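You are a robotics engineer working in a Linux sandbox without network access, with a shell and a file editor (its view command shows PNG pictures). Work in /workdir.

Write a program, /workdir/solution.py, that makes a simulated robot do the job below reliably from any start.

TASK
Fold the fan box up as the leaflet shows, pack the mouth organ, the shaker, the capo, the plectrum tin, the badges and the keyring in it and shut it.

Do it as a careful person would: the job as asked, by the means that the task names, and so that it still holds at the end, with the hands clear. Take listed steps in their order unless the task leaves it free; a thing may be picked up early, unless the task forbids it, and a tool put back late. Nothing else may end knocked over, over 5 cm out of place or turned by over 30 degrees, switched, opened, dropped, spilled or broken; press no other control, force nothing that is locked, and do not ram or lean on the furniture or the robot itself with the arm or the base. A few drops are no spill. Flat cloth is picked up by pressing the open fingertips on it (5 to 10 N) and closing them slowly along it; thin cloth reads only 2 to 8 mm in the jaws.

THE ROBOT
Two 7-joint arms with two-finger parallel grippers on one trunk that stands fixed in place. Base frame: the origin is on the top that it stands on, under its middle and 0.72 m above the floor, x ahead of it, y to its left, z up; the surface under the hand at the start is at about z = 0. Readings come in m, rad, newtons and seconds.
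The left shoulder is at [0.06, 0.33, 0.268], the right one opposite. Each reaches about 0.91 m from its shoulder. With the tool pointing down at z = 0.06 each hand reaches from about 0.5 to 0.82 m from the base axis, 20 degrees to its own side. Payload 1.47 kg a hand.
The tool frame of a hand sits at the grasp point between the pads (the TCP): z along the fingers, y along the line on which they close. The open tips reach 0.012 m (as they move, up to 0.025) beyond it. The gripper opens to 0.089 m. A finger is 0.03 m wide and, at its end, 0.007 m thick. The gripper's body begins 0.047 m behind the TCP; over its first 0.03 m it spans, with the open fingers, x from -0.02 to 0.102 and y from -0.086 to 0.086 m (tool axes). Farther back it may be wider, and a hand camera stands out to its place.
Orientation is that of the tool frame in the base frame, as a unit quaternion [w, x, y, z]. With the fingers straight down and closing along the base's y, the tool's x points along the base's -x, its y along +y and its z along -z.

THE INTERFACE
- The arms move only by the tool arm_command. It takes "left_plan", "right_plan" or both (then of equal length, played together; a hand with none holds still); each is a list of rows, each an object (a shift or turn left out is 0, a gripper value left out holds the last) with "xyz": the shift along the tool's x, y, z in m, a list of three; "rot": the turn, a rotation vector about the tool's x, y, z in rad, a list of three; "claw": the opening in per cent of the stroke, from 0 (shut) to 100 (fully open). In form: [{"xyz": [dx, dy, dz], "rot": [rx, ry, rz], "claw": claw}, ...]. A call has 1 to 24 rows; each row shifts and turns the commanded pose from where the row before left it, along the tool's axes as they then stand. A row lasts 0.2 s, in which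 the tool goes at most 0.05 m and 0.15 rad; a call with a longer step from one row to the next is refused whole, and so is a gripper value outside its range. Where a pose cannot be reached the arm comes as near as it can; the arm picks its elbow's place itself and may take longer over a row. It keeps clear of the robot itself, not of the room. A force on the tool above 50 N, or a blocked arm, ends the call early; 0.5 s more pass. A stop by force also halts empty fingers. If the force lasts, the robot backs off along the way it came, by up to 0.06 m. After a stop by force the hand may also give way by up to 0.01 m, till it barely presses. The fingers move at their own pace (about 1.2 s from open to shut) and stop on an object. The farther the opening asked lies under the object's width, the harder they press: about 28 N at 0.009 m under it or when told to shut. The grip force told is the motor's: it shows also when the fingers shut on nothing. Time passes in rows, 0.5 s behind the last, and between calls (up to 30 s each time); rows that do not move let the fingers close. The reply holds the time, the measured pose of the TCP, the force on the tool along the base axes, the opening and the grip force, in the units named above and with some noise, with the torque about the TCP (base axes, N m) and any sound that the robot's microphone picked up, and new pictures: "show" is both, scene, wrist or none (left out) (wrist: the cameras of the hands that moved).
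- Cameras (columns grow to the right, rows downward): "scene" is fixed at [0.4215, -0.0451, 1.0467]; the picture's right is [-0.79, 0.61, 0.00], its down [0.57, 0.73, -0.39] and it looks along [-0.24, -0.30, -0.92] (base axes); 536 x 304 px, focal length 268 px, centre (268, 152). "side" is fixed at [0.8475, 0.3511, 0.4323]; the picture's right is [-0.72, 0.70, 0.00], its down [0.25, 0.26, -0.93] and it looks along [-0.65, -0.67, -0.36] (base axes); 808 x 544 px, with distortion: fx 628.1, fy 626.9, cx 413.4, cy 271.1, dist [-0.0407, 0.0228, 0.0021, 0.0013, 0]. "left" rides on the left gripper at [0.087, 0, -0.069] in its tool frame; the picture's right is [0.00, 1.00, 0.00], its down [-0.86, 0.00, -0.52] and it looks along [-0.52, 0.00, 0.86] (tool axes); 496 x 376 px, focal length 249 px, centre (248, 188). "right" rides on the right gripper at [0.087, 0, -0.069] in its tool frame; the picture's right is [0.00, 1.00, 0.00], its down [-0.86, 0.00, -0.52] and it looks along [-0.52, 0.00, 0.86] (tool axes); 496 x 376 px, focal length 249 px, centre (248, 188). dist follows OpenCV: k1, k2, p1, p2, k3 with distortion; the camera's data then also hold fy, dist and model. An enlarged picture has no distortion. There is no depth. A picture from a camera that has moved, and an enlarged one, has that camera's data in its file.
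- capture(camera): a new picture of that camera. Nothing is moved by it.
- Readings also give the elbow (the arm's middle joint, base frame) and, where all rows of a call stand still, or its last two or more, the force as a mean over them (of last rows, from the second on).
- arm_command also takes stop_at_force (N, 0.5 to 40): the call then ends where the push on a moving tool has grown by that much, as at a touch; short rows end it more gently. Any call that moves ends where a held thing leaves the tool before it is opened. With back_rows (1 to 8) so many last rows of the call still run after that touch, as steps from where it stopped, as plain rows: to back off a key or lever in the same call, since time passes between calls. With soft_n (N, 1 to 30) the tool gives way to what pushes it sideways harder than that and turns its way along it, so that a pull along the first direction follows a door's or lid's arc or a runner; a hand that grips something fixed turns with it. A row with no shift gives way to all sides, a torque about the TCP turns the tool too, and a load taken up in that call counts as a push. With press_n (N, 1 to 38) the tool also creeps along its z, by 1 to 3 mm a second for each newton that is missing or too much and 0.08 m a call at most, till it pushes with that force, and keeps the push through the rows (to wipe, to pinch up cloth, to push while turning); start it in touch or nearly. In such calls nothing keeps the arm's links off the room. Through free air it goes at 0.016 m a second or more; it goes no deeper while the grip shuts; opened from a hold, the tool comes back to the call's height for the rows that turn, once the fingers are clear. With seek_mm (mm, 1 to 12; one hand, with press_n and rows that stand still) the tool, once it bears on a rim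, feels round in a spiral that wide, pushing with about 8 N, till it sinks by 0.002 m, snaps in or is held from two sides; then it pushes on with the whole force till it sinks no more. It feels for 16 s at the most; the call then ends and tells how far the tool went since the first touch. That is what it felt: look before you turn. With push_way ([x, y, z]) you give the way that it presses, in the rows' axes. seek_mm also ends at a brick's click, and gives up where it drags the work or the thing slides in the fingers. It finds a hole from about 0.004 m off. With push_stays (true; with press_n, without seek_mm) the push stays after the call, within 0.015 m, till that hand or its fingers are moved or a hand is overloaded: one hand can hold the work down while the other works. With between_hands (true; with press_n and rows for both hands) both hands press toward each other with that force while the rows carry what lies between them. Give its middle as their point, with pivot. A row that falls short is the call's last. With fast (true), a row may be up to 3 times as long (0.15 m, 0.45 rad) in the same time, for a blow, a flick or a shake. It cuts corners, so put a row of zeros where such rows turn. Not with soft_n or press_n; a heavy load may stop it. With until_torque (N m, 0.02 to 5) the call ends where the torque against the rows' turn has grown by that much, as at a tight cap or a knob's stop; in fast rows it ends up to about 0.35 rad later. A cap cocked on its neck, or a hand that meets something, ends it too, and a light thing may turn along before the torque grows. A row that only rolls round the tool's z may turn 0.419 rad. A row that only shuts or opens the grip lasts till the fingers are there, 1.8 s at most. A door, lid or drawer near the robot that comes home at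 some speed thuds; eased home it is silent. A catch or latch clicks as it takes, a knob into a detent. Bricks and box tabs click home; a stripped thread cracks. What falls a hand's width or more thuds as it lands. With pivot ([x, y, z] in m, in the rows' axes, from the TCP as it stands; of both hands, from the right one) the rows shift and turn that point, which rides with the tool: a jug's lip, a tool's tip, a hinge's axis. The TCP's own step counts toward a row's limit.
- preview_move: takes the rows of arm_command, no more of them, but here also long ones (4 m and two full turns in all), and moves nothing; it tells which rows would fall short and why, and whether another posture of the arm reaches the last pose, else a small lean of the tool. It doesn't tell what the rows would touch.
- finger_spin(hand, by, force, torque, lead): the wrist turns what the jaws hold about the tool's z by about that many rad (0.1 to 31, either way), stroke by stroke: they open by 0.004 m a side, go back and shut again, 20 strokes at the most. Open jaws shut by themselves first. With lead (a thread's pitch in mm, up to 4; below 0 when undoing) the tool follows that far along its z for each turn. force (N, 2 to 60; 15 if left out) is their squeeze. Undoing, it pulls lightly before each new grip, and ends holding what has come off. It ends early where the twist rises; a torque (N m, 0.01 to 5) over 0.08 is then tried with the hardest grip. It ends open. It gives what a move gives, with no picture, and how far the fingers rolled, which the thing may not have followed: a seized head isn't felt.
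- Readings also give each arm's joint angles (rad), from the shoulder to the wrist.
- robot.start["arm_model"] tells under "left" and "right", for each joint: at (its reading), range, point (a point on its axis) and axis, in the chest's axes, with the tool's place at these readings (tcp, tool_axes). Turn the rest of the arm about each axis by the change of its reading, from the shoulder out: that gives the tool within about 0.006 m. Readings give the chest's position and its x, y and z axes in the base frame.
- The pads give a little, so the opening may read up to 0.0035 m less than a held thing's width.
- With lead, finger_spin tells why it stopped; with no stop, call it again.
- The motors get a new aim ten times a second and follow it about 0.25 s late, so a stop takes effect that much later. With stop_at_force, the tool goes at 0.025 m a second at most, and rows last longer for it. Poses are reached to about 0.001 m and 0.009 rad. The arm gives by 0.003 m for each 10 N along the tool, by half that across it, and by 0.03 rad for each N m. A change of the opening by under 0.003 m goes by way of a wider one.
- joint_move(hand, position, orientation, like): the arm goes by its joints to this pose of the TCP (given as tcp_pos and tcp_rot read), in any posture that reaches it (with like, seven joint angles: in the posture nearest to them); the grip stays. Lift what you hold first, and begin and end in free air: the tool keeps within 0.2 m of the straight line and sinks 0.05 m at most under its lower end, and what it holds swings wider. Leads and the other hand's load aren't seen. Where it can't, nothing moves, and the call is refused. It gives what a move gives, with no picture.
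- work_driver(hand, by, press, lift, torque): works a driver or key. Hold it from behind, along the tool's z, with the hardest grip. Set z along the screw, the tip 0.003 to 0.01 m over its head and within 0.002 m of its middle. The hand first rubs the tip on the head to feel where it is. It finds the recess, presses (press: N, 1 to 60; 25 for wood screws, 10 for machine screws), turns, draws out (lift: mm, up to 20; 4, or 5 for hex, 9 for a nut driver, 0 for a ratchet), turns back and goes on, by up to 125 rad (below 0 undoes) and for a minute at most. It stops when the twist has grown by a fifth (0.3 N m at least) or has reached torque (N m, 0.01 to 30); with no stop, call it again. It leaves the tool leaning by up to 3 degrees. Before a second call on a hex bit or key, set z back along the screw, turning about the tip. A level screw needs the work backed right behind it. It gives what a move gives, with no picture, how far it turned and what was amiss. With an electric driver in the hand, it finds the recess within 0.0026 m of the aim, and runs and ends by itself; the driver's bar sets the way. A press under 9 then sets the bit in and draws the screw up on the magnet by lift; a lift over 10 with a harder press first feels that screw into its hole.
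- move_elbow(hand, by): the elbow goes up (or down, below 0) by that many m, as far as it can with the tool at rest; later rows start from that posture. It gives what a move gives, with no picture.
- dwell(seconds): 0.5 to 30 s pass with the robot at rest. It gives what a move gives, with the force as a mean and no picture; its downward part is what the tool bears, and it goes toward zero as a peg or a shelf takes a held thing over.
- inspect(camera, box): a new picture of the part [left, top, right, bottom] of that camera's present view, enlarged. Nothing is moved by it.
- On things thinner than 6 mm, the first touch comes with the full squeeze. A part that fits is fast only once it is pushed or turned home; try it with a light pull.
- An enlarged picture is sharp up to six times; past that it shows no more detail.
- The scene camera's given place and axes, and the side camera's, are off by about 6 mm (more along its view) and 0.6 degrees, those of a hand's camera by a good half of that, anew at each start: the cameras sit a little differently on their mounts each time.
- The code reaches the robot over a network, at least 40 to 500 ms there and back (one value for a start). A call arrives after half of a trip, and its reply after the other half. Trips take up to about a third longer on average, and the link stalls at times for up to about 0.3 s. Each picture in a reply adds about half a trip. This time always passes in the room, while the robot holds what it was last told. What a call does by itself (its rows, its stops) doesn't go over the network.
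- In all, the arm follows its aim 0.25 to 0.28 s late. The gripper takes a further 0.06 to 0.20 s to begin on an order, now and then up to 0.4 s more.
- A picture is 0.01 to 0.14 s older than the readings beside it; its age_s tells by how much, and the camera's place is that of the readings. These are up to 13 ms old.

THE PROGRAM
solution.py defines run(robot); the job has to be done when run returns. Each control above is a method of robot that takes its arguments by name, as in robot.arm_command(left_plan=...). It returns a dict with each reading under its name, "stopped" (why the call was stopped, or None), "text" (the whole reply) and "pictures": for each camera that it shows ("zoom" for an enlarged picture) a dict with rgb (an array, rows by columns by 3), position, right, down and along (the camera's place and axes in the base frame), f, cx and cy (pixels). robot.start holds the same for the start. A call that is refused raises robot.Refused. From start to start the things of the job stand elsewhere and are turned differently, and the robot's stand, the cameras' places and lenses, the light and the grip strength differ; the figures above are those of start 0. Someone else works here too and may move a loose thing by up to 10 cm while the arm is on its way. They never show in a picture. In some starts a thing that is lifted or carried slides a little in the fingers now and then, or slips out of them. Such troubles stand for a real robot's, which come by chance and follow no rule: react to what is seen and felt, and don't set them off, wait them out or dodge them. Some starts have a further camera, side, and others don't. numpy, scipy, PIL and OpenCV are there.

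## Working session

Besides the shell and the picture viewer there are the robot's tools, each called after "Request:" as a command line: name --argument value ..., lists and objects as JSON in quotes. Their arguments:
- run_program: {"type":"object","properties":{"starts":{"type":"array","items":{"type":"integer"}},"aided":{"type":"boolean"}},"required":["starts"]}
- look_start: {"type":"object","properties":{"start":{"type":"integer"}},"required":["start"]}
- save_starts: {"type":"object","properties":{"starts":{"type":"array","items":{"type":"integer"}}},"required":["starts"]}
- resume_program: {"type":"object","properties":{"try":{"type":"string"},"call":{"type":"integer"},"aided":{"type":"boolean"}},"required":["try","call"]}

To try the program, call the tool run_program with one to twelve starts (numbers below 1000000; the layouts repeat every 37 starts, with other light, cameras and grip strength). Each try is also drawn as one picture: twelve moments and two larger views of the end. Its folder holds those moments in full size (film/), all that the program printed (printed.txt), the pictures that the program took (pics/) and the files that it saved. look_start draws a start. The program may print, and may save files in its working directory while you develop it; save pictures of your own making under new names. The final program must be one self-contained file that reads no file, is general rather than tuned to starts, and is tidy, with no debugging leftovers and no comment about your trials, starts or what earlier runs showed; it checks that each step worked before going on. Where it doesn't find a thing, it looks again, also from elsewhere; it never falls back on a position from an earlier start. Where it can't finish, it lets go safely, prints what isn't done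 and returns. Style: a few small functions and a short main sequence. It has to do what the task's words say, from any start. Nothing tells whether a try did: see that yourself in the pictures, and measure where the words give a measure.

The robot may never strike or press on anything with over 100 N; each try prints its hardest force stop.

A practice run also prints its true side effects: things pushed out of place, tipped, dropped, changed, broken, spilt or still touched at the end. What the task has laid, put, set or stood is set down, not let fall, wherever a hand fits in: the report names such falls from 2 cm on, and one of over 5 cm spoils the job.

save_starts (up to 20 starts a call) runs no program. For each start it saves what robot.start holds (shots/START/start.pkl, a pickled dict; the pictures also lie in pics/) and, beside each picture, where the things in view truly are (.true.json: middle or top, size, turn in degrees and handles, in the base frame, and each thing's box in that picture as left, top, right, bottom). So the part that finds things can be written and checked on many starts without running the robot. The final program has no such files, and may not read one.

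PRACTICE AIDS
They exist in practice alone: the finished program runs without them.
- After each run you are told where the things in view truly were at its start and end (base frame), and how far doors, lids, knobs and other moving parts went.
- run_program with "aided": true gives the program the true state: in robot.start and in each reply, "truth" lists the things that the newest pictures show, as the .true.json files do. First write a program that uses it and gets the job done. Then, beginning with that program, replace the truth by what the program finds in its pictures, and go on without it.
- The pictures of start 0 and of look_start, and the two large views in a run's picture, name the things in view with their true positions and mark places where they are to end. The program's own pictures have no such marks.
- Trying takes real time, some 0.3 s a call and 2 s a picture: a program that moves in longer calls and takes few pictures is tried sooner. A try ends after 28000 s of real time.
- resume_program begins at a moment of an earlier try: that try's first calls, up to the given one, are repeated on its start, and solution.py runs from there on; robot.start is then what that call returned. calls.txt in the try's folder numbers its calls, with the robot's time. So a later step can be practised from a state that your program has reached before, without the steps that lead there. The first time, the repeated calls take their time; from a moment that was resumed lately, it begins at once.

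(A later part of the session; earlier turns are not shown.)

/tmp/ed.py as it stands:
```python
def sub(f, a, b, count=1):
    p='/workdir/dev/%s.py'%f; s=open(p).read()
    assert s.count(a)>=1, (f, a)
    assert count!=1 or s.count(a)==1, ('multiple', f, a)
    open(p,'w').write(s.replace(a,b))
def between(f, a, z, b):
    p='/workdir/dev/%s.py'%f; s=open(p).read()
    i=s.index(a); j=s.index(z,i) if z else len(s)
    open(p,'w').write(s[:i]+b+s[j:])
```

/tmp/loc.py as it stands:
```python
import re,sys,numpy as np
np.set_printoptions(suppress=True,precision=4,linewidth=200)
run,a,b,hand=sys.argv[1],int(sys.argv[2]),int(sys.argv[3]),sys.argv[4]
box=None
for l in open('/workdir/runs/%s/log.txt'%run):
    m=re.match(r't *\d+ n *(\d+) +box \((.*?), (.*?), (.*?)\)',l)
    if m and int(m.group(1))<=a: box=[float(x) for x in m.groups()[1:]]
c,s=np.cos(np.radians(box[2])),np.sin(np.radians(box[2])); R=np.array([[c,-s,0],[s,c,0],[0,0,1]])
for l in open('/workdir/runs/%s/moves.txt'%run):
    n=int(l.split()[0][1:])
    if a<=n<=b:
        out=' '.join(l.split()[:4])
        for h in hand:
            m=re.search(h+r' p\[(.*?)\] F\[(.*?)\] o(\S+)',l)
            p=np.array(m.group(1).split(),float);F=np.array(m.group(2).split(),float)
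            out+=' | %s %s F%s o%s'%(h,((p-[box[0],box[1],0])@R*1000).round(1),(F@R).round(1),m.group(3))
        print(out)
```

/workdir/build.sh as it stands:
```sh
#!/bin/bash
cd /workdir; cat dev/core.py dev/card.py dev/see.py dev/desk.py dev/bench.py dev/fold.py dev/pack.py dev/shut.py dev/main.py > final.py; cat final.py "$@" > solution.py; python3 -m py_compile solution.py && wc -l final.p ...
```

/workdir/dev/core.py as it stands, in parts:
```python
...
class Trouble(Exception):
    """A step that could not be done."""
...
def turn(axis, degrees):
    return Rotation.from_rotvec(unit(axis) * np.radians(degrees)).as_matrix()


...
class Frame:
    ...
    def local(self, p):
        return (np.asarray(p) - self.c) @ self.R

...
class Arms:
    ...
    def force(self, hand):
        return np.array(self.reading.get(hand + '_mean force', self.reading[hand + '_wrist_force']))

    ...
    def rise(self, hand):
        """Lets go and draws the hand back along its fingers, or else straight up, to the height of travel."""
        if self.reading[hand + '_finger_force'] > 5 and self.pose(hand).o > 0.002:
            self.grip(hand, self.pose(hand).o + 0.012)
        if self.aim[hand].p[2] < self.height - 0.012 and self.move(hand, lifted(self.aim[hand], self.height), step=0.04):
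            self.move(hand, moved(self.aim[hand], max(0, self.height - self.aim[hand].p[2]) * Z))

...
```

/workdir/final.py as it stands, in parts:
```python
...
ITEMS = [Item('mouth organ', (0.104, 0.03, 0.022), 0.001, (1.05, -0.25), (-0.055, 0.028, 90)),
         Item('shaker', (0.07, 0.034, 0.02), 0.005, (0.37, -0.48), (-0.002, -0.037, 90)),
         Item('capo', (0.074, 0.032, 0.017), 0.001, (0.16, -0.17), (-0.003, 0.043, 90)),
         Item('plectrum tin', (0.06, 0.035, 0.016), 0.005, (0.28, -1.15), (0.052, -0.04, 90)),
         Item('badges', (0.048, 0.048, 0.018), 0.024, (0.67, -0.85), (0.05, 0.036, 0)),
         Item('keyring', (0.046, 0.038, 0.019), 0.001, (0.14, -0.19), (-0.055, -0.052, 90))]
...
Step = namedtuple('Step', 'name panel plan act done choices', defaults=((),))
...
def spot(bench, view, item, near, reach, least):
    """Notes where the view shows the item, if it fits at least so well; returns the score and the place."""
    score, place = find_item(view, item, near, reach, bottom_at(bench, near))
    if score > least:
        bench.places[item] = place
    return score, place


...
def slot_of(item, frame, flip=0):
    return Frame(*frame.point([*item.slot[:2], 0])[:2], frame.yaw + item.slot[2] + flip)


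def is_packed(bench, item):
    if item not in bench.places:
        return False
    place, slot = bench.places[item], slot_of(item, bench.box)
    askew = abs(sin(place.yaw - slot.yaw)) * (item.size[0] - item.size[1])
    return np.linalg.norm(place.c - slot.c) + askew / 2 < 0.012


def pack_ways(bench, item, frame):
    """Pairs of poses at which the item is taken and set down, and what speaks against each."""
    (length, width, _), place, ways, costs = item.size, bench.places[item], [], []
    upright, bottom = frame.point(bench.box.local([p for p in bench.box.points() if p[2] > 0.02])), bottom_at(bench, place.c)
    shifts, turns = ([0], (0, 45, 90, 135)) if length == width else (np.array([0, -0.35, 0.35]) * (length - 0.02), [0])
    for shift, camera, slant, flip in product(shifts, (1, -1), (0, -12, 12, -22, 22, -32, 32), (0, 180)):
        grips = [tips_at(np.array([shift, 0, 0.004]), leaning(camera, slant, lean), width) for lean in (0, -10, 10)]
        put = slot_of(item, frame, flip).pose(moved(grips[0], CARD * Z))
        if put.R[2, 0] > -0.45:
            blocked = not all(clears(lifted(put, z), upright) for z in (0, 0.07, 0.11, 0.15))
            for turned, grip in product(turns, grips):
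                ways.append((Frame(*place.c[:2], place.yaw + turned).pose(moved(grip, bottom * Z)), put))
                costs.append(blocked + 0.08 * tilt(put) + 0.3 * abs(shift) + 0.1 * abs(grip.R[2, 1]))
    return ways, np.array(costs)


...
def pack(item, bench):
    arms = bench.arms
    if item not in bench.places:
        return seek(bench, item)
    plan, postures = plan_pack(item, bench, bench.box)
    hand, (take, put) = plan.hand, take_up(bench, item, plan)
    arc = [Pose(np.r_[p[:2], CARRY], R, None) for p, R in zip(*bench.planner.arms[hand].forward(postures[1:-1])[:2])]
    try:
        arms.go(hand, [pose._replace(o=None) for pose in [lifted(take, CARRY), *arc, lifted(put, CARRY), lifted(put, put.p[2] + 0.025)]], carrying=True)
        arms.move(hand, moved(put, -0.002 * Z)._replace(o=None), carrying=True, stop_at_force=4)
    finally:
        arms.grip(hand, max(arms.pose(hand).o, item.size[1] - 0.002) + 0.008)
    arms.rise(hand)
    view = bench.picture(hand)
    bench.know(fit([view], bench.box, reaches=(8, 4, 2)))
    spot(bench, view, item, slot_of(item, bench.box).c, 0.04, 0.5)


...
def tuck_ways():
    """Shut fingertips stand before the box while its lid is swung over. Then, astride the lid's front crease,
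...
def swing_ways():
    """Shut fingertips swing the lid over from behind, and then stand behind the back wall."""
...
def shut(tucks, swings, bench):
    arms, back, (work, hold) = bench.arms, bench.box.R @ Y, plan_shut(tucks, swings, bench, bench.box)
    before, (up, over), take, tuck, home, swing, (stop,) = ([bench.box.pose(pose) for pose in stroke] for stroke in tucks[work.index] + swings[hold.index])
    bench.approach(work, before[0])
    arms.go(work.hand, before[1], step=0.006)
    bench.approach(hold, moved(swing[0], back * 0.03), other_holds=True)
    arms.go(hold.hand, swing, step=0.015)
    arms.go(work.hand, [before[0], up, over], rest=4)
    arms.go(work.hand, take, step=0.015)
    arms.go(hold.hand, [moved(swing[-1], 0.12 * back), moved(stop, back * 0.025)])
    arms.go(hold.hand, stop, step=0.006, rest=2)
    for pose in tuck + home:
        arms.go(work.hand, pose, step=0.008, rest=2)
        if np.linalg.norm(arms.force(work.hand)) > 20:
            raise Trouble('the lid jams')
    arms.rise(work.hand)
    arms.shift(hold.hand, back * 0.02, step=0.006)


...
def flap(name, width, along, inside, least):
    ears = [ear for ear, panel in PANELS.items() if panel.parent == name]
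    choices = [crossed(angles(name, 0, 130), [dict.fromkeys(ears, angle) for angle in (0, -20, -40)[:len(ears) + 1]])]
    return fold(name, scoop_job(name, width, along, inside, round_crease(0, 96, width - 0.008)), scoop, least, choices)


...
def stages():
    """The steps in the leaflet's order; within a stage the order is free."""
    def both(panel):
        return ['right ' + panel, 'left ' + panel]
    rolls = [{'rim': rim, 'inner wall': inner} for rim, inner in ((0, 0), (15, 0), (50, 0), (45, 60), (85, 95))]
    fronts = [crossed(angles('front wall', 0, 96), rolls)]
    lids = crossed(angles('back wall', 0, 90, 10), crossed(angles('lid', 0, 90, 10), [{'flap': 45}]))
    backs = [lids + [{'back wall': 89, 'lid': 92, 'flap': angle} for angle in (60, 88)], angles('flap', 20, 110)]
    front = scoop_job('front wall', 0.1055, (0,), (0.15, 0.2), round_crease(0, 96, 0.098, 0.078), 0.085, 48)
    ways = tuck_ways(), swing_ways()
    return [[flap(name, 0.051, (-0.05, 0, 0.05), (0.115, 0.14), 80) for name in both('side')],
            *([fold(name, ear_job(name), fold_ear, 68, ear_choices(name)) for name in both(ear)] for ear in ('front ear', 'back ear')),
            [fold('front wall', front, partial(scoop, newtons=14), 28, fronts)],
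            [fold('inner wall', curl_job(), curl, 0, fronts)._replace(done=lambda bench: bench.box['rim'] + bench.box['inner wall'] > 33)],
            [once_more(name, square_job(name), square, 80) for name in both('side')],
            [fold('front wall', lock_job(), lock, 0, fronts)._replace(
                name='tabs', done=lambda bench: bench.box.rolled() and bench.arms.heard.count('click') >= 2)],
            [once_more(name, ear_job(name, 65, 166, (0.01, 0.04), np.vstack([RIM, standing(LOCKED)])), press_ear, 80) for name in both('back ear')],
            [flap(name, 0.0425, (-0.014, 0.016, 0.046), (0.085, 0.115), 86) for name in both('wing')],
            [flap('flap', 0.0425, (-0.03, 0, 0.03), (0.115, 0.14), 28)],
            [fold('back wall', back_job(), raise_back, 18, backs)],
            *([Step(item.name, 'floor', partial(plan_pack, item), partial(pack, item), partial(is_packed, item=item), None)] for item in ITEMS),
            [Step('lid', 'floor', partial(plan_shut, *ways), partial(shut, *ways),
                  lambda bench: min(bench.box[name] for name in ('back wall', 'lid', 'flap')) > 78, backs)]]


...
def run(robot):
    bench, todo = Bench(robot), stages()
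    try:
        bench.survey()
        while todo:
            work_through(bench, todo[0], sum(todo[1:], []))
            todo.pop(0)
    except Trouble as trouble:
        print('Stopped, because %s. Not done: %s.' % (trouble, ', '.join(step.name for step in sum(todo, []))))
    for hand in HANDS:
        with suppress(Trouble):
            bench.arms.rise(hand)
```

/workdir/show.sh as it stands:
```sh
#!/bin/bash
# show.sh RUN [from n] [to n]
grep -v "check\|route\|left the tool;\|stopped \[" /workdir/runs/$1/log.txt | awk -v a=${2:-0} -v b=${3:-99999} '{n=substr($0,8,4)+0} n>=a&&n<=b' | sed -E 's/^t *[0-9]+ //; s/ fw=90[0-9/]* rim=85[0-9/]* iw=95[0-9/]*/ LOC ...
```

```bash
cd /workdir && for s in 0 6 15; do ./show.sh 061_start$s | tail -4; n=$(tail -1 runs/061_start$s/moves.txt | sed -E 's/^n([0-9]+).*/\1/'); python3 /tmp/loc.py 061_start$s $((n-22)) $((n-5)) rl; done; ls runs/061_start15 | tail; ls runs/061_start15/film
```

```text
n745 item keyring 0.91 (0.315, -0.061, 102.0) [0.316, -0.062, 0.013] 101.0
n745 STAGE ['lid']
n780 box (0.361, -0.002, 11.0) a0.87 err [1.2 0. ] 0.0 LOCK bw=88/88 lid=88/92 flap=92/87 rbe=87 rw=102 lbe=88 lw=103/101
n780 END
n756 t1518 arm_c ['l2'] | r [  -0.5 -112.3   49.5] F[-0.6  0.1 -1.6] o0.0000 | l [ 94.5 462.4 210.9] F[ 0.4 -0.1 -0.8] o0.0001
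n757 t1527 arm_c ['l7'] | r [  -0.5 -112.4   49.5] F[-0.2  0.2 -0.3] o0.0000 | l [ 10.4 343.9  63.8] F[ 0.5  1.  -0.5] o0.0001
n759 t1533 arm_c ['l24'] | r [  -0.5 -112.4   49.5] F[ 0.4  0.1 -0.1] o0.0000 | l [  9.1  92.8 177.5] F[0.2 0.4 0.2] o0.0001
n760 t1535 arm_c ['l6'] | r [  -0.5 -112.5   49.6] F[ 0.1 -1.5  0. ] o0.0000 | l [ 10.9  22.2 134.9] F[ 0.7  0.9 -0.1] o0.0001
n761 t1539 arm_c ['r16'] | r [ -0.6 -47.  209.4] F[-0.1  0.1 -0.2] o0.0400 | l [ 10.8  22.7 135. ] F[-0.2  0.   0.8] o0.0001
n762 t1541 arm_c ['r6'] | r [  0.3 -65.3 150.6] F[ 0.3  0.  -0.4] o0.0400 | l [ 10.6  22.5 134.8] F[-0.9 -0.1  0.8] o0.0001
n763 t1543 arm_c ['l7'] | r [  0.1 -65.5 150.5] F[ 0.7 -0.5  0.8] o0.0400 | l [  9.7 143.6  58.5] F[-1.1  0.5 -0.2] o0.0001
n764 t1545 arm_c ['l7'] | r [  0.1 -65.5 150.5] F[-0.1 -0.6  0.7] o0.0400 | l [  9.8 119.9  56.9] F[-0.2  0.  -0.2] o0.0001
n765 t1546 arm_c ['r4'] | r [ -0.2 -69.7 142.6] F[ 0.5 -0.9  0.7] o0.0400 | l [  9.7 120.1  56.9] F[-0.1  0.1  0. ] o0.0001
n766 t1548 arm_c ['r4'] | r [  0.3 -75.6 130.7] F[ 0.6 -1.5  1. ] o0.0372 | l [  9.8 120.4  56.9] F[-0.   1.5  0.2] o0.0001
n767 t1550 arm_c ['r4'] | r [ -0.  -80.9 117.8] F[ 1.3 -2.2  1.2] o0.0344 | l [  9.8 120.5  57.1] F[-0.3  2.5  0.2] o0.0001
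n768 t1551 arm_c ['r4'] | r [  0.6 -84.3 106.1] F[-1.  -3.6  0.9] o0.0310 | l [  9.9 121.   57.1] F[-0.2  3.6 -0.1] o0.0001
n769 t1553 arm_c ['r4'] | r [  0.6 -87.5  96.6] F[ 0.2 -3.8  0.8] o0.0310 | l [ 10.  120.8  57.1] F[-0.1  3.2  0. ] o0.0001
n770 t1554 arm_c ['r4'] | r [ -0.6 -88.9  87.9] F[ 0.3 -0.4  1.4] o0.0329 | l [ 10.  119.7  57.3] F[ 0.   0.8 -0.1] o0.0001
n771 t1556 arm_c ['r6'] | r [  0.1 -86.6  94.9] F[ 0.2 -0.2  1.3] o0.0357 | l [ 10.1 119.8  57.3] F[0.3 0.9 0. ] o0.0001
n772 t1558 arm_c ['r5'] | r [  0.3 -82.6  93.2] F[0.7 0.2 1. ] o0.0357 | l [ 10.1 119.8  57.3] F[0.3 0.3 0.2] o0.0001
n773 t1559 arm_c ['r4'] | r [  1.1 -81.3  79. ] F[-0.2  0.1  0.9] o0.0357 | l [ 10.1 119.8  57.3] F[-0.   0.1  0.2] o0.0001
n746 item keyring 0.93 (0.362, -0.033, 108.0) [0.363, -0.032, 0.013] -71.0
n746 STAGE ['lid']
n781 box (0.400, 0.029, 18.7) a0.75 err [ 1.1 -3.6] -0.3 LOCK bw=83 lid=96/94 flap=92/86 rbe=87 rw=102 lbe=85 lw=104/100
n781 END
n757 t1469 arm_c ['l2'] | r [  -5.4 -113.4   51.8] F[0.1 0.6 0.3] o0.0000 | l [ 97.5 466.4 213.4] F[ 0.8 -0.2  0.7] o0.0001
n758 t1478 arm_c ['l8'] | r [  -5.4 -113.4   51.8] F[0.5 0.2 0. ] o0.0000 | l [  9.4 345.2  63.5] F[-0.3  0.  -0.2] o0.0001
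n760 t1484 arm_c ['l24'] | r [  -5.4 -113.4   51.8] F[-0.3 -0.5  0.1] o0.0000 | l [ 10.   93.3 177.4] F[ 0.2  0.9 -0.5] o0.0001
n761 t1486 arm_c ['l6'] | r [  -5.5 -113.7   51.8] F[ 0.2 -0.9 -0.1] o0.0000 | l [ 10.5  23.9 135.4] F[0.3 1.4 0. ] o0.0001
n762 t1489 arm_c ['r16'] | r [-16.5 -47.7 209.1] F[-0.  -0.3 -0.1] o0.0399 | l [ 10.3  24.2 135.5] F[0.1 0.5 0.7] o0.0001
n763 t1491 arm_c ['r6'] | r [ -5.9 -64.4 148. ] F[-0.  -0.7  0.3] o0.0399 | l [ 10.2  23.9 135.3] F[-0.   0.2 -0.3] o0.0001
n764 t1493 arm_c ['l7'] | r [ -5.8 -64.5 148.2] F[ 0.3 -0.   0.6] o0.0399 | l [ 11.6 139.8  58.8] F[ 0.3  0.1 -0.3] o0.0001
n765 t1496 arm_c ['l7'] | r [ -5.8 -64.5 148.2] F[ 0.1 -0.4  1. ] o0.0399 | l [ 10.  115.1  58.3] F[ 0.2 -0.1 -0.1] o0.0001
n766 t1497 arm_c ['r4'] | r [ -5.6 -69.1 141.4] F[ 0.3 -0.3  0.5] o0.0399 | l [  9.9 115.1  58.3] F[ 0.3 -0.1 -0.1] o0.0001
n767 t1498 arm_c ['r4'] | r [ -5.7 -75.2 129.7] F[ 0.1 -2.2  0.8] o0.0374 | l [  9.7 116.1  58.2] F[-0.2  1.6 -0.3] o0.0001
n768 t1500 arm_c ['r4'] | r [ -6.2 -81.6 117.1] F[-1.  -3.5  1. ] o0.0340 | l [  9.9 116.3  58.3] F[ 0.1  2.7 -0. ] o0.0001
n769 t1502 arm_c ['r4'] | r [ -5.7 -86.  105.1] F[-0.7 -2.8  0.7] o0.0311 | l [ 10.1 116.2  58.5] F[0.4 2.6 0.5] o0.0001
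n770 t1503 arm_c ['r4'] | r [ -5.3 -87.4  95.7] F[-0.7 -3.9  0.7] o0.0311 | l [ 10.1 116.2  58.6] F[0.4 2.8 0.8] o0.0001
n771 t1505 arm_c ['r4'] | r [ -5.1 -88.6  88.1] F[-0.9 -3.1  2.3] o0.0311 | l [ 10.  116.1  58.6] F[0.6 2.4 1. ] o0.0001
n772 t1507 arm_c ['r6'] | r [ -6.1 -85.6  94.6] F[-0.   0.1  0.2] o0.0360 | l [  9.6 115.6  58.2] F[ 0.   0.2 -0. ] o0.0001
n773 t1508 arm_c ['r5'] | r [ -5.7 -80.8  92.3] F[-0.4  0.8  1. ] o0.0365 | l [  9.6 115.6  58.2] F[ 0.2  0.1 -0.3] o0.0001
n774 t1510 arm_c ['r4'] | r [ -5.7 -80.3  78. ] F[-0.1  0.2  0.6] o0.0359 | l [  9.6 115.6  58.2] F[-0.  -0.4 -0.2] o0.0001
n724 item keyring 0.93 (0.390, 0.093, 93.0) [0.392, 0.094, 0.013] -88.0
n724 STAGE ['lid']
n760 box (0.341, 0.053, 179.8) a0.87 err [-0.3 0.2] -0.2 LOCK bw=86 lid=88/88 flap=110/90 rbe=88 rw=105/101 lbe=86 lw=99/100
n760 END
n736 t1433 arm_c ['r7'] | r [  6.3 345.9  65.6] F[ 0.1 -0.   0.7] o0.0001 | l [  -6.7 -114.    51.4] F[-0.1  0.5 -0.3] o0.0000
n738 t1439 arm_c ['r24'] | r [  5.7  94.1 178.8] F[-0.2  1.1  0.7] o0.0001 | l [  -6.7 -114.    51.5] F[-0.9 -0.1  0.3] o0.0000
n739 t1441 arm_c ['r6'] | r [  5.2  25.1 136.8] F[-0.2  0.6  0.4] o0.0001 | l [  -6.7 -114.    51.5] F[ 0.4 -0.1  0.3] o0.0000
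n740 t1444 arm_c ['l16'] | r [  5.2  25.3 136.9] F[-0.4  0.5  0.5] o0.0001 | l [-16.  -46.9 209.3] F[-0.1  0.1 -0. ] o0.0400
n741 t1447 arm_c ['l6'] | r [  5.2  25.1 136.7] F[-0.3  0.  -0.5] o0.0001 | l [ -5.5 -64.5 147.7] F[0.3 0.1 0.8] o0.0400
n742 t1449 arm_c ['r7'] | r [  6.2 143.8  57.4] F[ 0.1  0.1 -0.4] o0.0001 | l [ -6.  -64.7 147.2] F[ 0.8  1.  -0.1] o0.0400
n743 t1451 arm_c ['r7'] | r [  5.5 120.1  58.5] F[-0.6  1.8  0. ] o0.0001 | l [ -6.  -65.  147.2] F[ 0.4 -1.4  0.8] o0.0400
n744 t1452 arm_c ['l4'] | r [  5.5 119.7  58.8] F[ 0.3  1.6 -0.2] o0.0001 | l [ -6.3 -69.6 140.2] F[-0.3 -0.8  1. ] o0.0398
n745 t1454 arm_c ['l4'] | r [  5.4 120.4  58.9] F[0.4 2.2 0.3] o0.0001 | l [ -5.9 -75.  128.4] F[-0.2 -2.3  1.3] o0.0366
n746 t1456 arm_c ['l4'] | r [  5.3 120.6  58.8] F[0.1 2.7 0.3] o0.0001 | l [ -6.6 -80.5 115.9] F[ 0.6 -3.1  1.2] o0.0344
n747 t1458 arm_c ['l4'] | r [  5.4 121.1  58.7] F[0.4 3.8 0.9] o0.0001 | l [ -7.2 -84.6 104.5] F[-0.2 -3.   1.1] o0.0309
n748 t1459 arm_c ['l4'] | r [  5.5 121.   58.7] F[0.3 3.5 0.7] o0.0001 | l [ -6.7 -86.5  95.4] F[-1.6 -3.4  0.6] o0.0309
n749 t1460 arm_c ['l4'] | r [  5.5 120.7  58.7] F[0.3 3.2 0.5] o0.0001 | l [ -6.4 -88.   87.6] F[-0.4 -2.8  3.1] o0.0320
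n750 t1462 arm_c ['l6'] | r [  5.4 119.5  58.9] F[ 0.1 -0.2 -0.2] o0.0001 | l [ -6.4 -85.5  93.7] F[ 0.1 -0.7  0.4] o0.0359
n751 t1464 arm_c ['l5'] | r [  5.4 119.5  58.9] F[ 0.2  0.2 -0.1] o0.0001 | l [ -6.  -81.6  91. ] F[ 0.1 -0.3  0.4] o0.0359
n752 t1466 arm_c ['l4'] | r [  5.4 119.5  58.9] F[ 0.2  0.3 -0.1] o0.0001 | l [ -9.5 -76.9  83.3] F[ 1.1  3.9 12.9] o0.0390
n753 t1468 arm_c ['l1'] | r [  5.4 119.5  58.9] F[ 0.2  0.1 -0.2] o0.0001 | l [-10.7 -77.3  86.2] F[ 0.1 -1.   2.2] o0.0514
0760_look.jpg
0760_state.pkl
calls.txt
film
film.png
log.txt
moves.txt
pics
printed.txt
solution.py
00_0s.png
01_49s.png
02_104s.png
03_158s.png
04_232s.png
05_326s.png
06_514s.png
07_709s.png
08_929s.png
09_1089s.png
10_1275s.png
11_1478s.png
```

```bash
cd /workdir && cat > /tmp/e.py <<'EOF'
exec(open('/tmp/ed.py').read())
between('pack', "def is_packed(", "def pack_ways", '''def is_packed(bench, item):
    """Whether the item lies in its slot, out of the way of the lid's wings and flap."""
    if item not in bench.places:
        return False
    place = bench.places[item]
    middle = bench.box.local(place.c)[:2]
    extent = abs(turn(Z, place.yaw - bench.box.yaw)[:2, :2]) @ (np.array(item.size[:2]) / 2 - item.corner) + item.corner
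    return np.linalg.norm(middle - item.slot[:2]) < 0.012 and (abs(middle - (0, 0.004)) + extent < (0.08, 0.085)).all()


''')
sub('pack', """    spot(bench, view, item, slot_of(item, bench.box).c, 0.04, 0.5)
""", """    bench.places.clear()
    for one in ITEMS:
        spot(bench, view, one, slot_of(one, bench.box).c, 0.02, 0.5)
""")
sub('shut', """            raise Trouble('the lid jams')
    arms.rise(work.hand)""", """            raise Trouble('the lid jams')
    if arms.force(work.hand)[2] < 6:
        bench.pressed.add('lid')
    arms.rise(work.hand)""")
sub('main', """    ways = tuck_ways(), swing_ways()
""", """    packing = [Step(item.name, 'floor', partial(plan_pack, item), partial(pack, item), partial(is_packed, item=item), None) for item in ITEMS]
    ways = tuck_ways(), swing_ways()
""")
sub('main', """            *([Step(item.name, 'floor', partial(plan_pack, item), partial(pack, item), partial(is_packed, item=item), None)] for item in ITEMS),
""", """            *([step] for step in packing),
            packing,
""")
sub('main', "lambda bench: min(bench.box[name] for name in ('back wall', 'lid', 'flap')) > 78, backs)", "lambda bench: 'lid' in bench.pressed and min(bench.box[name] for name in ('back wall', 'lid', 'flap')) > 78, backs)")
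sub('main', "', '.join(step.name for step in sum(todo, []))))", "', '.join(dict.fromkeys(step.name for step in sum(todo, [])))))")
sub('main', '''    """The steps in the leaflet's order; within a stage the order is free."""''', '''    """The steps in the leaflet's order; within a stage the order is free. The gifts are gone through again before the lid."""''')
EOF
python3 /tmp/e.py; ./build.sh dev/trace.py; mkdir -p keep/063; cp dev/{core,card,see,desk,bench,fold,pack,shut,main}.py keep/063/
```

```text
1601 final.py
```

Request:
run_program --starts '[1,2,3,4,5,7,8,9,10,11,15,18]' --aided true

```text
start 1: the program ran to its end; ended at 1526 s after 828 calls; force stops 0; side effects: keyring was let fall 4 cm into its place; picture: runs/063_start1/film.png
truly, at the start (base frame, m): fan box middle [0.26, 0.195, 0.002], turned 38.0 degrees; mouth organ middle [0.286, -0.175, 0.019], turned -155.0 degrees; fan box inside top [0.259, 0.197, 0.003], turned 38.0 degrees; shaker middle [0.348, -0.323, 0.018], turned -154.0 degrees; capo middle [0.317, -0.249, 0.017], turned -159.0 degrees; plectrum tin middle [0.185, -0.218, 0.016], turned -160.0 degrees; badges middle [0.247, -0.365, 0.017], turned -157.0 degrees; keyring middle [0.216, -0.292, 0.018], turned -153.0 degrees; fan box inner wall middle [0.368, 0.058, 0.002], turned to 0.0 degrees (shut 90.0, open 0.0); fan box wall top middle [0.35, 0.081, 0.002], turned to -0.0 degrees (shut 90.0, open 0.0); fan box right front ear middle [0.428, 0.179, 0.002], turned to -0.0 degrees (shut 90.0, open 0.0); gift board middle [0.276, -0.266, 0.004], turned -157.0 degrees; fan box front wall middle [0.332, 0.103, 0.002], turned to -0.0 degrees (shut 90.0, open 0.0); fan box left front ear middle [0.237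, 0.027, 0.002], turned to -0.0 degrees (shut 90.0, open 0.0); fan box right side middle [0.355, 0.271, 0.002], turned to 0.0 degrees (shut 90.0, open 0.0)
truly, at the end (base frame, m): fan box middle [0.359, 0.037, 0.002], turned -4.0 degrees; mouth organ middle [0.306, 0.07, 0.014], turned -94.0 degrees; fan box inside top [0.359, 0.039, 0.003], turned -4.0 degrees; shaker middle [0.354, 0.0, 0.013], turned -94.0 degrees; capo middle [0.359, 0.08, 0.012], turned 86.0 degrees; plectrum tin middle [0.406, -0.011, 0.011], turned 86.0 degrees; badges middle [0.41, 0.069, 0.012], turned 19.0 degrees; keyring middle [0.3, 0.0, 0.024], turned -94.0 degrees; fan box wall top middle [0.352, -0.051, 0.052], turned to 93.9 degrees (shut 90.0, open 0.0); fan box lid middle [0.359, 0.044, 0.05], turned to 93.8 degrees (shut 90.0, open 0.0); fan box lid flap middle [0.353, -0.043, 0.027], turned to 85.9 degrees (shut 90.0, open 0.0); fan box inner wall middle [0.353, -0.047, 0.027], turned to 85.3 degrees (shut 90.0, open 0.0); fan box front wall middle [0.352, -0.055, 0.027], turned to 89.5 degrees (shut 90.0, open 0.0); fan box right front ear middle [0.42, -0.056, 0.027], turned to 89.6 degrees (shut 90.0, open 0.0); fan box right lid wing middle [0.447, 0.035, 0.03], turned to 99.8 degrees (shut 90.0, open 0.0); fan box back wall middle [0.365, 0.129, 0.027], turned to 87.7 degrees (shut 90.0, open 0.0)
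truly, parts that move: fan box inner wall turns from 90 (shut) to 0 (open) degrees: 0 at the start, 0 to 109.9 on the way, 85.3 at the end; fan box wall top turns from 90 (shut) to 0 (open) degrees: -0 at the start, -0 to 97.2 on the way, 93.9 at the end; fan box right front ear turns from 90 (shut) to 0 (open) degrees: -0 at the start, -78.9 to 160.7 on the way, 89.6 at the end; fan box front wall turns from 90 (shut) to 0 (open) degrees: -0 at the start, -0.3 to 90.6 on the way, 89.5 at the end; fan box left front ear turns from 90 (shut) to 0 (open) degrees: -0 at the start, -78.8 to 161.6 on the way, 89.6 at the end; fan box right side turns from 90 (shut) to 0 (open) degrees: 0 at the start, 0 to 161.4 on the way, 89.8 at the end; fan box right back ear turns from 90 (shut) to 0 (open) degrees: 0 at the start, -78.9 to 166.2 on the way, 89.5 at the end; fan box right lid wing turns from 90 (shut) to 0 (open) degrees: 0 at the start, 0 to 172 on the way, 99.8 at the end
t 233 n125 TROUBLE the right hand was stopped (stopped in row 10 (right hand): the force on the tool changed by as much as was asked; the commanded po
t 271 n147 TROUBLE the box has been moved
t 315 n169 TROUBLE the right hand was stopped (stopped in row 10 (right hand): the force on the tool changed by as much as was asked; the commanded po
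t 358 n192 TROUBLE the right hand was stopped (stopped in row 10 (right hand): the force on the tool changed by as much as was asked; the commanded po
t1422 n777 TROUBLE the right hand was stopped (stopped in row 1 (right hand): the force on the tool changed by as much as was asked; the commanded pos
t1526 n828 END real 1946

start 2: the program ran to its end; ended at 1612 s after 814 calls; force stops 0; side effects: keyring was let fall 3 cm into its place; picture: runs/063_start2/film.png
truly, at the start (base frame, m): fan box middle [0.267, 0.189, 0.002], turned 11.0 degrees; mouth organ middle [0.315, -0.187, 0.019], turned 178.0 degrees; fan box inside top [0.266, 0.19, 0.003], turned 11.0 degrees; shaker middle [0.304, -0.346, 0.018], turned 179.0 degrees; capo middle [0.31, -0.267, 0.017], turned 174.0 degrees; plectrum tin middle [0.205, -0.179, 0.016], turned 173.0 degrees; badges middle [0.194, -0.339, 0.017], turned 176.0 degrees; keyring middle [0.2, -0.259, 0.018], turned -180.0 degrees; fan box inner wall middle [0.299, 0.017, 0.002], turned to 0.0 degrees (shut 90.0, open 0.0); fan box wall top middle [0.293, 0.045, 0.002], turned to -0.0 degrees (shut 90.0, open 0.0); fan box right front ear middle [0.408, 0.096, 0.002], turned to -0.0 degrees (shut 90.0, open 0.0); fan box front wall middle [0.288, 0.073, 0.002], turned to -0.0 degrees (shut 90.0, open 0.0); fan box left front ear middle [0.168, 0.051, 0.002], turned to -0.0 degrees (shut 90.0, open 0.0); gift board middle [0.265, -0.264, 0.004], turned 176.0 degrees; fan box right side middle [0.387, 0.211, 0.002], turned to 0.0 degrees (shut 90.0, open 0.0); fan box left side middle [0.147, 0.166, 0.002], turned to 0.0 degrees (shut 90.0, open 0.0)
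truly, at the end (base frame, m): fan box middle [0.379, -0.005, 0.002], turned 21.0 degrees; mouth organ middle [0.32, 0.001, 0.014], turned 111.0 degrees; fan box inside top [0.379, -0.003, 0.003], turned 21.0 degrees; shaker middle [0.389, -0.04, 0.013], turned -70.0 degrees; capo middle [0.36, 0.035, 0.012], turned 111.0 degrees; plectrum tin middle [0.441, -0.027, 0.011], turned 111.0 degrees; badges middle [0.413, 0.049, 0.012], turned -28.0 degrees; keyring middle [0.343, -0.064, 0.024], turned -69.0 degrees; fan box wall top middle [0.41, -0.088, 0.052], turned to 94.0 degrees (shut 90.0, open 0.0); fan box lid middle [0.377, 0.002, 0.052], turned to 92.5 degrees (shut 90.0, open 0.0); fan box lid flap middle [0.408, -0.08, 0.031], turned to 87.2 degrees (shut 90.0, open 0.0); fan box left front ear middle [0.347, -0.111, 0.027], turned to 89.6 degrees (shut 90.0, open 0.0); fan box inner wall middle [0.409, -0.084, 0.027], turned to 85.2 degrees (shut 90.0, open 0.0); fan box front wall middle [0.412, -0.091, 0.027], turned to 89.5 degrees (shut 90.0, open 0.0); fan box left lid wing middle [0.295, -0.032, 0.033], turned to 100.7 degrees (shut 90.0, open 0.0); fan box left side middle [0.289, -0.039, 0.027], turned to 89.7 degrees (shut 90.0, open 0.0)
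truly, parts that move: fan box inner wall turns from 90 (shut) to 0 (open) degrees: 0 at the start, 0 to 110.3 on the way, 85.2 at the end; fan box wall top turns from 90 (shut) to 0 (open) degrees: -0 at the start, -0 to 98.5 on the way, 94 at the end; fan box right front ear turns from 90 (shut) to 0 (open) degrees: -0 at the start, -78.8 to 166.5 on the way, 89.6 at the end; fan box front wall turns from 90 (shut) to 0 (open) degrees: -0 at the start, -0.9 to 90.6 on the way, 89.5 at the end; fan box left front ear turns from 90 (shut) to 0 (open) degrees: -0 at the start, -54.9 to 160.5 on the way, 89.6 at the end; fan box right side turns from 90 (shut) to 0 (open) degrees: 0 at the start, 0 to 161.5 on the way, 90 at the end; fan box left side turns from 90 (shut) to 0 (open) degrees: 0 at the start, 0 to 154.5 on the way, 89.7 at the end; fan box right lid wing turns from 90 (shut) to 0 (open) degrees: 0 at the start, 0 to 172 on the way, 100.6 at the end
t 330 n168 TROUBLE the right hand was stopped (stopped in row 10 (right hand): the force on the tool changed by as much as was asked; the commanded po
t 382 n194 TROUBLE the right hand was stopped (stopped in row 10 (right hand): the force on the tool changed by as much as was asked; the commanded po
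t 428 n217 TROUBLE the right hand was stopped (stopped in row 10 (right hand): the force on the tool changed by as much as was asked; the commanded po
t1515 n768 TROUBLE the left hand was stopped (stopped in row 1 (left hand): the force on the tool changed by as much as was asked; the commanded pose 
t1532 n777 TROUBLE the left hand was stopped (stopped in row 1 (left hand): the force on the tool changed by as much as was asked; the commanded pose 
t1612 n814 END real 2059

start 3: the program ran to its end; ended at 1845 s after 867 calls; force stops 0; side effects: fb shaker was dropped, not set down; shaker was let fall 5 cm into its place; picture: runs/063_start3/film.png
truly, at the start (base frame, m): fan box middle [0.213, 0.114, 0.002], turned 8.0 degrees; mouth organ middle [0.344, -0.306, 0.019], turned 74.0 degrees; fan box inside top [0.212, 0.115, 0.003], turned 8.0 degrees; shaker middle [0.192, -0.257, 0.018], turned 75.0 degrees; capo middle [0.268, -0.282, 0.017], turned 70.0 degrees; plectrum tin middle [0.378, -0.201, 0.016], turned 69.0 degrees; badges middle [0.226, -0.152, 0.017], turned 72.0 degrees; keyring middle [0.302, -0.177, 0.018], turned 76.0 degrees; fan box right front ear middle [0.349, 0.013, 0.002], turned to -0.0 degrees (shut 90.0, open 0.0); fan box right side middle [0.334, 0.13, 0.002], turned to 0.0 degrees (shut 90.0, open 0.0); gift board middle [0.282, -0.239, 0.004], turned 72.0 degrees; fan box inner wall middle [0.235, -0.059, 0.002], turned to -0.0 degrees (shut 90.0, open 0.0); fan box wall top middle [0.232, -0.031, 0.002], turned to -0.0 degrees (shut 90.0, open 0.0); fan box front wall middle [0.228, -0.002, 0.002], turned to -0.0 degrees (shut 90.0, open 0.0); fan box right back ear middle [0.318, 0.246, 0.002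], turned to 0.0 degrees (shut 90.0, open 0.0)
truly, at the end (base frame, m): fan box middle [0.347, 0.021, 0.002], turned -2.0 degrees; mouth organ middle [0.292, 0.049, 0.014], turned 87.0 degrees; fan box inside top [0.347, 0.023, 0.003], turned -2.0 degrees; shaker middle [0.339, 0.01, 0.013], turned 88.0 degrees; capo middle [0.268, -0.282, 0.017], turned 70.0 degrees; plectrum tin middle [0.378, -0.201, 0.016], turned 70.0 degrees; badges middle [0.226, -0.152, 0.017], turned 72.0 degrees; keyring middle [0.297, -0.175, 0.018], turned 73.0 degrees; fan box lid flap middle [0.358, 0.293, 0.157], turned to 44.6 degrees (shut 90.0, open 0.0); fan box left lid wing middle [0.267, 0.218, 0.098], turned to 101.7 degrees (shut 90.0, open 0.0); fan box lid middle [0.355, 0.224, 0.081], turned to 10.0 degrees (shut 90.0, open 0.0); fan box right lid wing middle [0.443, 0.211, 0.098], turned to 101.6 degrees (shut 90.0, open 0.0); gift board middle [0.282, -0.239, 0.004], turned 72.0 degrees
truly, parts that move: fan box right front ear turns from 90 (shut) to 0 (open) degrees: -0 at the start, -78.9 to 162.1 on the way, 89.6 at the end; fan box right side turns from 90 (shut) to 0 (open) degrees: 0 at the start, 0 to 161.5 on the way, 90.1 at the end; fan box inner wall turns from 90 (shut) to 0 (open) degrees: -0 at the start, -0 to 109.5 on the way, 94.2 at the end; fan box wall top turns from 90 (shut) to 0 (open) degrees: -0 at the start, -0 to 97.6 on the way, 84.9 at the end; fan box front wall turns from 90 (shut) to 0 (open) degrees: -0 at the start, -1.3 to 90.6 on the way, 89.5 at the end; fan box right back ear turns from 90 (shut) to 0 (open) degrees: 0 at the start, -78.8 to 164.3 on the way, 91.3 at the end; fan box right lid wing turns from 90 (shut) to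 0 (open) degrees: 0 at the start, 0 to 172 on the way, 101.6 at the end; fan box lid flap turns from 90 (shut) to 0 (open) degrees: 0 at the start, 0 to 97.8 on the way, 44.6 at the end
t 349 n163 TROUBLE the right hand was stopped (stopped in row 11 (right hand): the force on the tool changed by as much as was asked; the commanded po
t 396 n186 TROUBLE the right hand was stopped (stopped in row 10 (right hand): the force on the tool changed by as much as was asked; the commanded po
t 444 n209 TROUBLE the right hand was stopped (stopped in row 10 (right hand): the force on the tool changed by as much as was asked; the commanded po
t 495 n233 TROUBLE the right hand was stopped (stopped in row 10 (right hand): the force on the tool changed by as much as was asked; the commanded po
t 547 n257 TROUBLE the right hand was stopped (stopped in row 11 (right hand): the force on the tool changed by as much as was asked; the commanded po
t 652 n302 TROUBLE the right hand was stopped (stopped in row 16 (right hand): the force on the tool changed by as much as was asked; the commanded po
t1609 n765 TROUBLE the right hand was stopped (stopped in row 10 (right hand): the held thing left the tool; the commanded pose is now the measured on
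t1747 n820 TROUBLE the left hand was stopped (stopped in row 1 (left hand): the force on the tool changed by as much as was asked; the commanded pose 
t1765 n829 TROUBLE the left hand was stopped (stopped in row 1 (left hand): the force on the tool changed by as much as was asked; the commanded pose 
t1783 n838 TROUBLE the left hand was stopped (stopped in row 1 (left hand): the force on the tool changed by as much as was asked; the commanded pose 
t1801 n847 TROUBLE the left hand was stopped (stopped in row 1 (left hand): the force on the tool changed by as much as was asked; the commanded pose 
t1820 n856 TROUBLE the left hand was stopped (stopped in row 1 (left hand): the force on the tool changed by as much as was asked; the commanded pose 
t1840 n865 TROUBLE the left hand was stopped (stopped in row 1 (left hand): the force on the tool changed by as much as was asked; the commanded pose 
t1844 n867 TROUBLE the left hand was stopped (stopped in row 1 (left hand): the force on the tool changed by as much as was asked; the commanded pose 
Stopped, because the left hand was stopped (stopped in row 1 (left hand): the force on the tool changed by as much as was asked; the commanded pose now lies on the row's line, as far along as the tool got). Not done: shaker, capo, plectrum tin, badges, keyring, mouth organ, lid.
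t1844 n867 END real 2165

start 4: the program ran to its end; ended at 2417 s after 1002 calls; force stops 0; side effects: none; picture: runs/063_start4/film.png
truly, at the start (base frame, m): fan box middle [0.215, 0.153, 0.002], turned -154.0 degrees; mouth organ middle [0.14, 0.469, 0.019], turned 42.0 degrees; fan box inside top [0.216, 0.151, 0.003], turned -154.0 degrees; shaker middle [0.038, 0.592, 0.018], turned 43.0 degrees; capo middle [0.089, 0.531, 0.017], turned 38.0 degrees; plectrum tin middle [0.225, 0.54, 0.016], turned 37.0 degrees; badges middle [0.122, 0.663, 0.017], turned 40.0 degrees; keyring middle [0.173, 0.601, 0.018], turned 44.0 degrees; box leaflet middle [0.56, 0.038, 0.133], turned -81.0 degrees; fan box left back ear middle [0.376, 0.102, 0.002], turned to 0.0 degrees (shut 90.0, open 0.0); fan box left lid wing middle [0.419, -0.006, 0.002], turned to 0.0 degrees (shut 90.0, open 0.0); fan box left side middle [0.325, 0.207, 0.002], turned to 0.0 degrees (shut 90.0, open 0.0); fan box lid middle [0.317, -0.053, 0.002], turned to 0.0 degrees (shut 90.0, open 0.0); fan box back wall middle [0.267, 0.048, 0.002], turned to -0.0 degrees (shut 90.0, open 0.0); fan box lid flap middle [0.364, -0.149, 0.002], turned to 0.0 degrees (shut 90.0, open 0.0); gift board middle [0.123, 0.56, 0.004], turned 40.0 degrees
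truly, at the end (base frame, m): fan box middle [0.303, 0.046, 0.002], turned 177.0 degrees; mouth organ middle [0.36, 0.022, 0.014], turned 91.0 degrees; fan box inside top [0.303, 0.044, 0.003], turned 177.0 degrees; capo middle [0.306, 0.0, 0.012], turned 87.0 degrees; plectrum tin middle [0.253, 0.093, 0.011], turned -93.0 degrees; badges middle [0.255, 0.014, 0.012], turned -99.0 degrees; keyring middle [0.359, 0.099, 0.013], turned -95.0 degrees; fan box wall top middle [0.308, 0.134, 0.053], turned to 82.6 degrees (shut 90.0, open 0.0); fan box lid middle [0.303, 0.039, 0.052], turned to 92.6 degrees (shut 90.0, open 0.0); fan box lid flap middle [0.307, 0.126, 0.031], turned to 87.1 degrees (shut 90.0, open 0.0); fan box back wall middle [0.298, -0.046, 0.027], turned to 87.6 degrees (shut 90.0, open 0.0); fan box inner wall middle [0.307, 0.131, 0.028], turned to 96.5 degrees (shut 90.0, open 0.0); fan box front wall middle [0.308, 0.138, 0.027], turned to 89.5 degrees (shut 90.0, open 0.0); fan box left back ear middle [0.366, -0.046, 0.027], turned to 89.5 degrees (shut 90.0, open 0.0); fan box left front ear middle [0.375, 0.131, 0.027], turned to 89.6 degrees (shut 90.0, open 0.0); fan box right front ear middle [0.24, 0.138, 0.027], turned to 89.6 degrees (shut 90.0, open 0.0)
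truly, parts that move: fan box left back ear turns from 90 (shut) to 0 (open) degrees: 0 at the start, -78.4 to 167 on the way, 89.5 at the end; fan box left lid wing turns from 90 (shut) to 0 (open) degrees: 0 at the start, 0 to 172 on the way, 101.3 at the end; fan box left side turns from 90 (shut) to 0 (open) degrees: 0 at the start, 0 to 161 on the way, 90 at the end; fan box lid turns from 90 (shut) to 0 (open) degrees: 0 at the start, -0.1 to 92.6 on the way, 92.6 at the end; fan box back wall turns from 90 (shut) to 0 (open) degrees: -0 at the start, -0.3 to 90.5 on the way, 87.6 at the end; fan box lid flap turns from 90 (shut) to 0 (open) degrees: 0 at the start, 0 to 97.5 on the way, 87.1 at the end; fan box left front ear turns from 90 (shut) to 0 (open) degrees: -0 at the start, -78.4 to 168.2 on the way, 89.6 at the end; fan box inner wall turns from 90 (shut) to 0 (open) degrees: 0 at the start, 0 to 110.5 on the way, 96.5 at the end
t 489 n198 TROUBLE the left hand was stopped (stopped in row 11 (left hand): the force on the tool changed by as much as was asked; the commanded pose
t 545 n222 TROUBLE the left hand was stopped (stopped in row 10 (left hand): the force on the tool changed by as much as was asked; the commanded pose
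t 605 n248 TROUBLE the left hand was stopped (stopped in row 16 (left hand): the force on the tool changed by as much as was asked; the commanded pose
t2416 n1002 END real 2988

start 5: the program ran to its end; ended at 883 s after 375 calls; force stops 0; side effects: none; picture: runs/063_start5/film.png
truly, at the start (base frame, m): fan box middle [0.303, 0.154, 0.002], turned 46.0 degrees; mouth organ middle [0.35, -0.128, 0.019], turned 179.0 degrees; fan box inside top [0.301, 0.155, 0.003], turned 46.0 degrees; shaker middle [0.342, -0.288, 0.018], turned -180.0 degrees; capo middle [0.346, -0.208, 0.017], turned 175.0 degrees; plectrum tin middle [0.24, -0.123, 0.016], turned 174.0 degrees; badges middle [0.232, -0.282, 0.017], turned 177.0 degrees; keyring middle [0.236, -0.203, 0.018], turned -179.0 degrees; fan box inner wall middle [0.428, 0.033, 0.002], turned to 0.0 degrees (shut 90.0, open 0.0); fan box wall top middle [0.408, 0.053, 0.002], turned to -0.0 degrees (shut 90.0, open 0.0); fan box front wall middle [0.387, 0.073, 0.002], turned to -0.0 degrees (shut 90.0, open 0.0); fan box right front ear middle [0.472, 0.16, 0.002], turned to -0.0 degrees (shut 90.0, open 0.0); fan box left front ear middle [0.303, -0.015, 0.002], turned to -0.0 degrees (shut 90.0, open 0.0); fan box right side middle [0.387, 0.242, 0.002], turned to 0.0 degrees (shut 90.0, open 0.0); fan box left side middle [0.218, 0.066, 0.002], turned to 0.0 degrees (shut 90.0, open 0.0); gift board middle [0.301, -0.206, 0.004], turned 177.0 degrees
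truly, at the end (base frame, m): fan box middle [0.36, 0.079, 0.002], turned 79.0 degrees; mouth organ middle [0.35, -0.128, 0.019], turned 179.0 degrees; fan box inside top [0.358, 0.08, 0.003], turned 79.0 degrees; shaker middle [0.342, -0.288, 0.018], turned -180.0 degrees; capo middle [0.346, -0.208, 0.017], turned 175.0 degrees; plectrum tin middle [0.24, -0.123, 0.016], turned 174.0 degrees; badges middle [0.232, -0.282, 0.017], turned 177.0 degrees; keyring middle [0.236, -0.203, 0.018], turned -179.0 degrees
truly, parts that move: fan box inner wall turns from 90 (shut) to 0 (open) degrees: 0 at the start, 0 to 13.2 on the way, 1.3 at the end; fan box wall top turns from 90 (shut) to 0 (open) degrees: -0 at the start, -0 to 44.6 on the way, 44.6 at the end; fan box front wall turns from 90 (shut) to 0 (open) degrees: -0 at the start, -0.1 to 88.5 on the way, 34 at the end; fan box right front ear turns from 90 (shut) to 0 (open) degrees: -0 at the start, -78.9 to 162.9 on the way, 85.4 at the end; fan box left front ear turns from 90 (shut) to 0 (open) degrees: -0 at the start, -78.8 to 161.7 on the way, 85.3 at the end; fan box right side turns from 90 (shut) to 0 (open) degrees: 0 at the start, 0 to 161.3 on the way, 89.8 at the end; fan box left side turns from 90 (shut) to 0 (open) degrees: 0 at the start, 0 to 161.3 on the way, 89.7 at the end; fan box right lid wing turns from 90 (shut) to 0 (open) degrees: 0 at the start, 0 to 0.1 on the way, 0.1 at the end
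t 306 n151 TROUBLE the right hand was stopped (stopped in row 9 (right hand): the force on the tool changed by as much as was asked; the commanded pos
t 670 n325 TROUBLE there is no place at which the arms have room for the tabs
t 698 n331 TROUBLE there is no place at which the arms have room for the tabs
t 725 n337 TROUBLE there is no place at which the arms have room for the tabs
t 750 n343 TROUBLE there is no place at which the arms have room for the tabs
t 776 n349 TROUBLE there is no place at which the arms have room for the tabs
t 803 n355 TROUBLE there is no place at which the arms have room for the tabs
t 827 n361 TROUBLE there is no place at which the arms have room for the tabs
t 848 n367 TROUBLE there is no place at which the arms have room for the tabs
t 867 n373 TROUBLE there is no place at which the arms have room for the tabs
t 883 n375 TROUBLE there is no place at which the arms have room for the tabs
Stopped, because there is no place at which the arms have room for the tabs. Not done: tabs, right back ear, left back ear, right wing, left wing, flap, back wall, mouth organ, shaker, capo, plectrum tin, badges, keyring, lid.
t 883 n375 END real 1257

start 7: the program ran to its end; ended at 1866 s after 921 calls; force stops 0; side effects: none; picture: runs/063_start7/film.png
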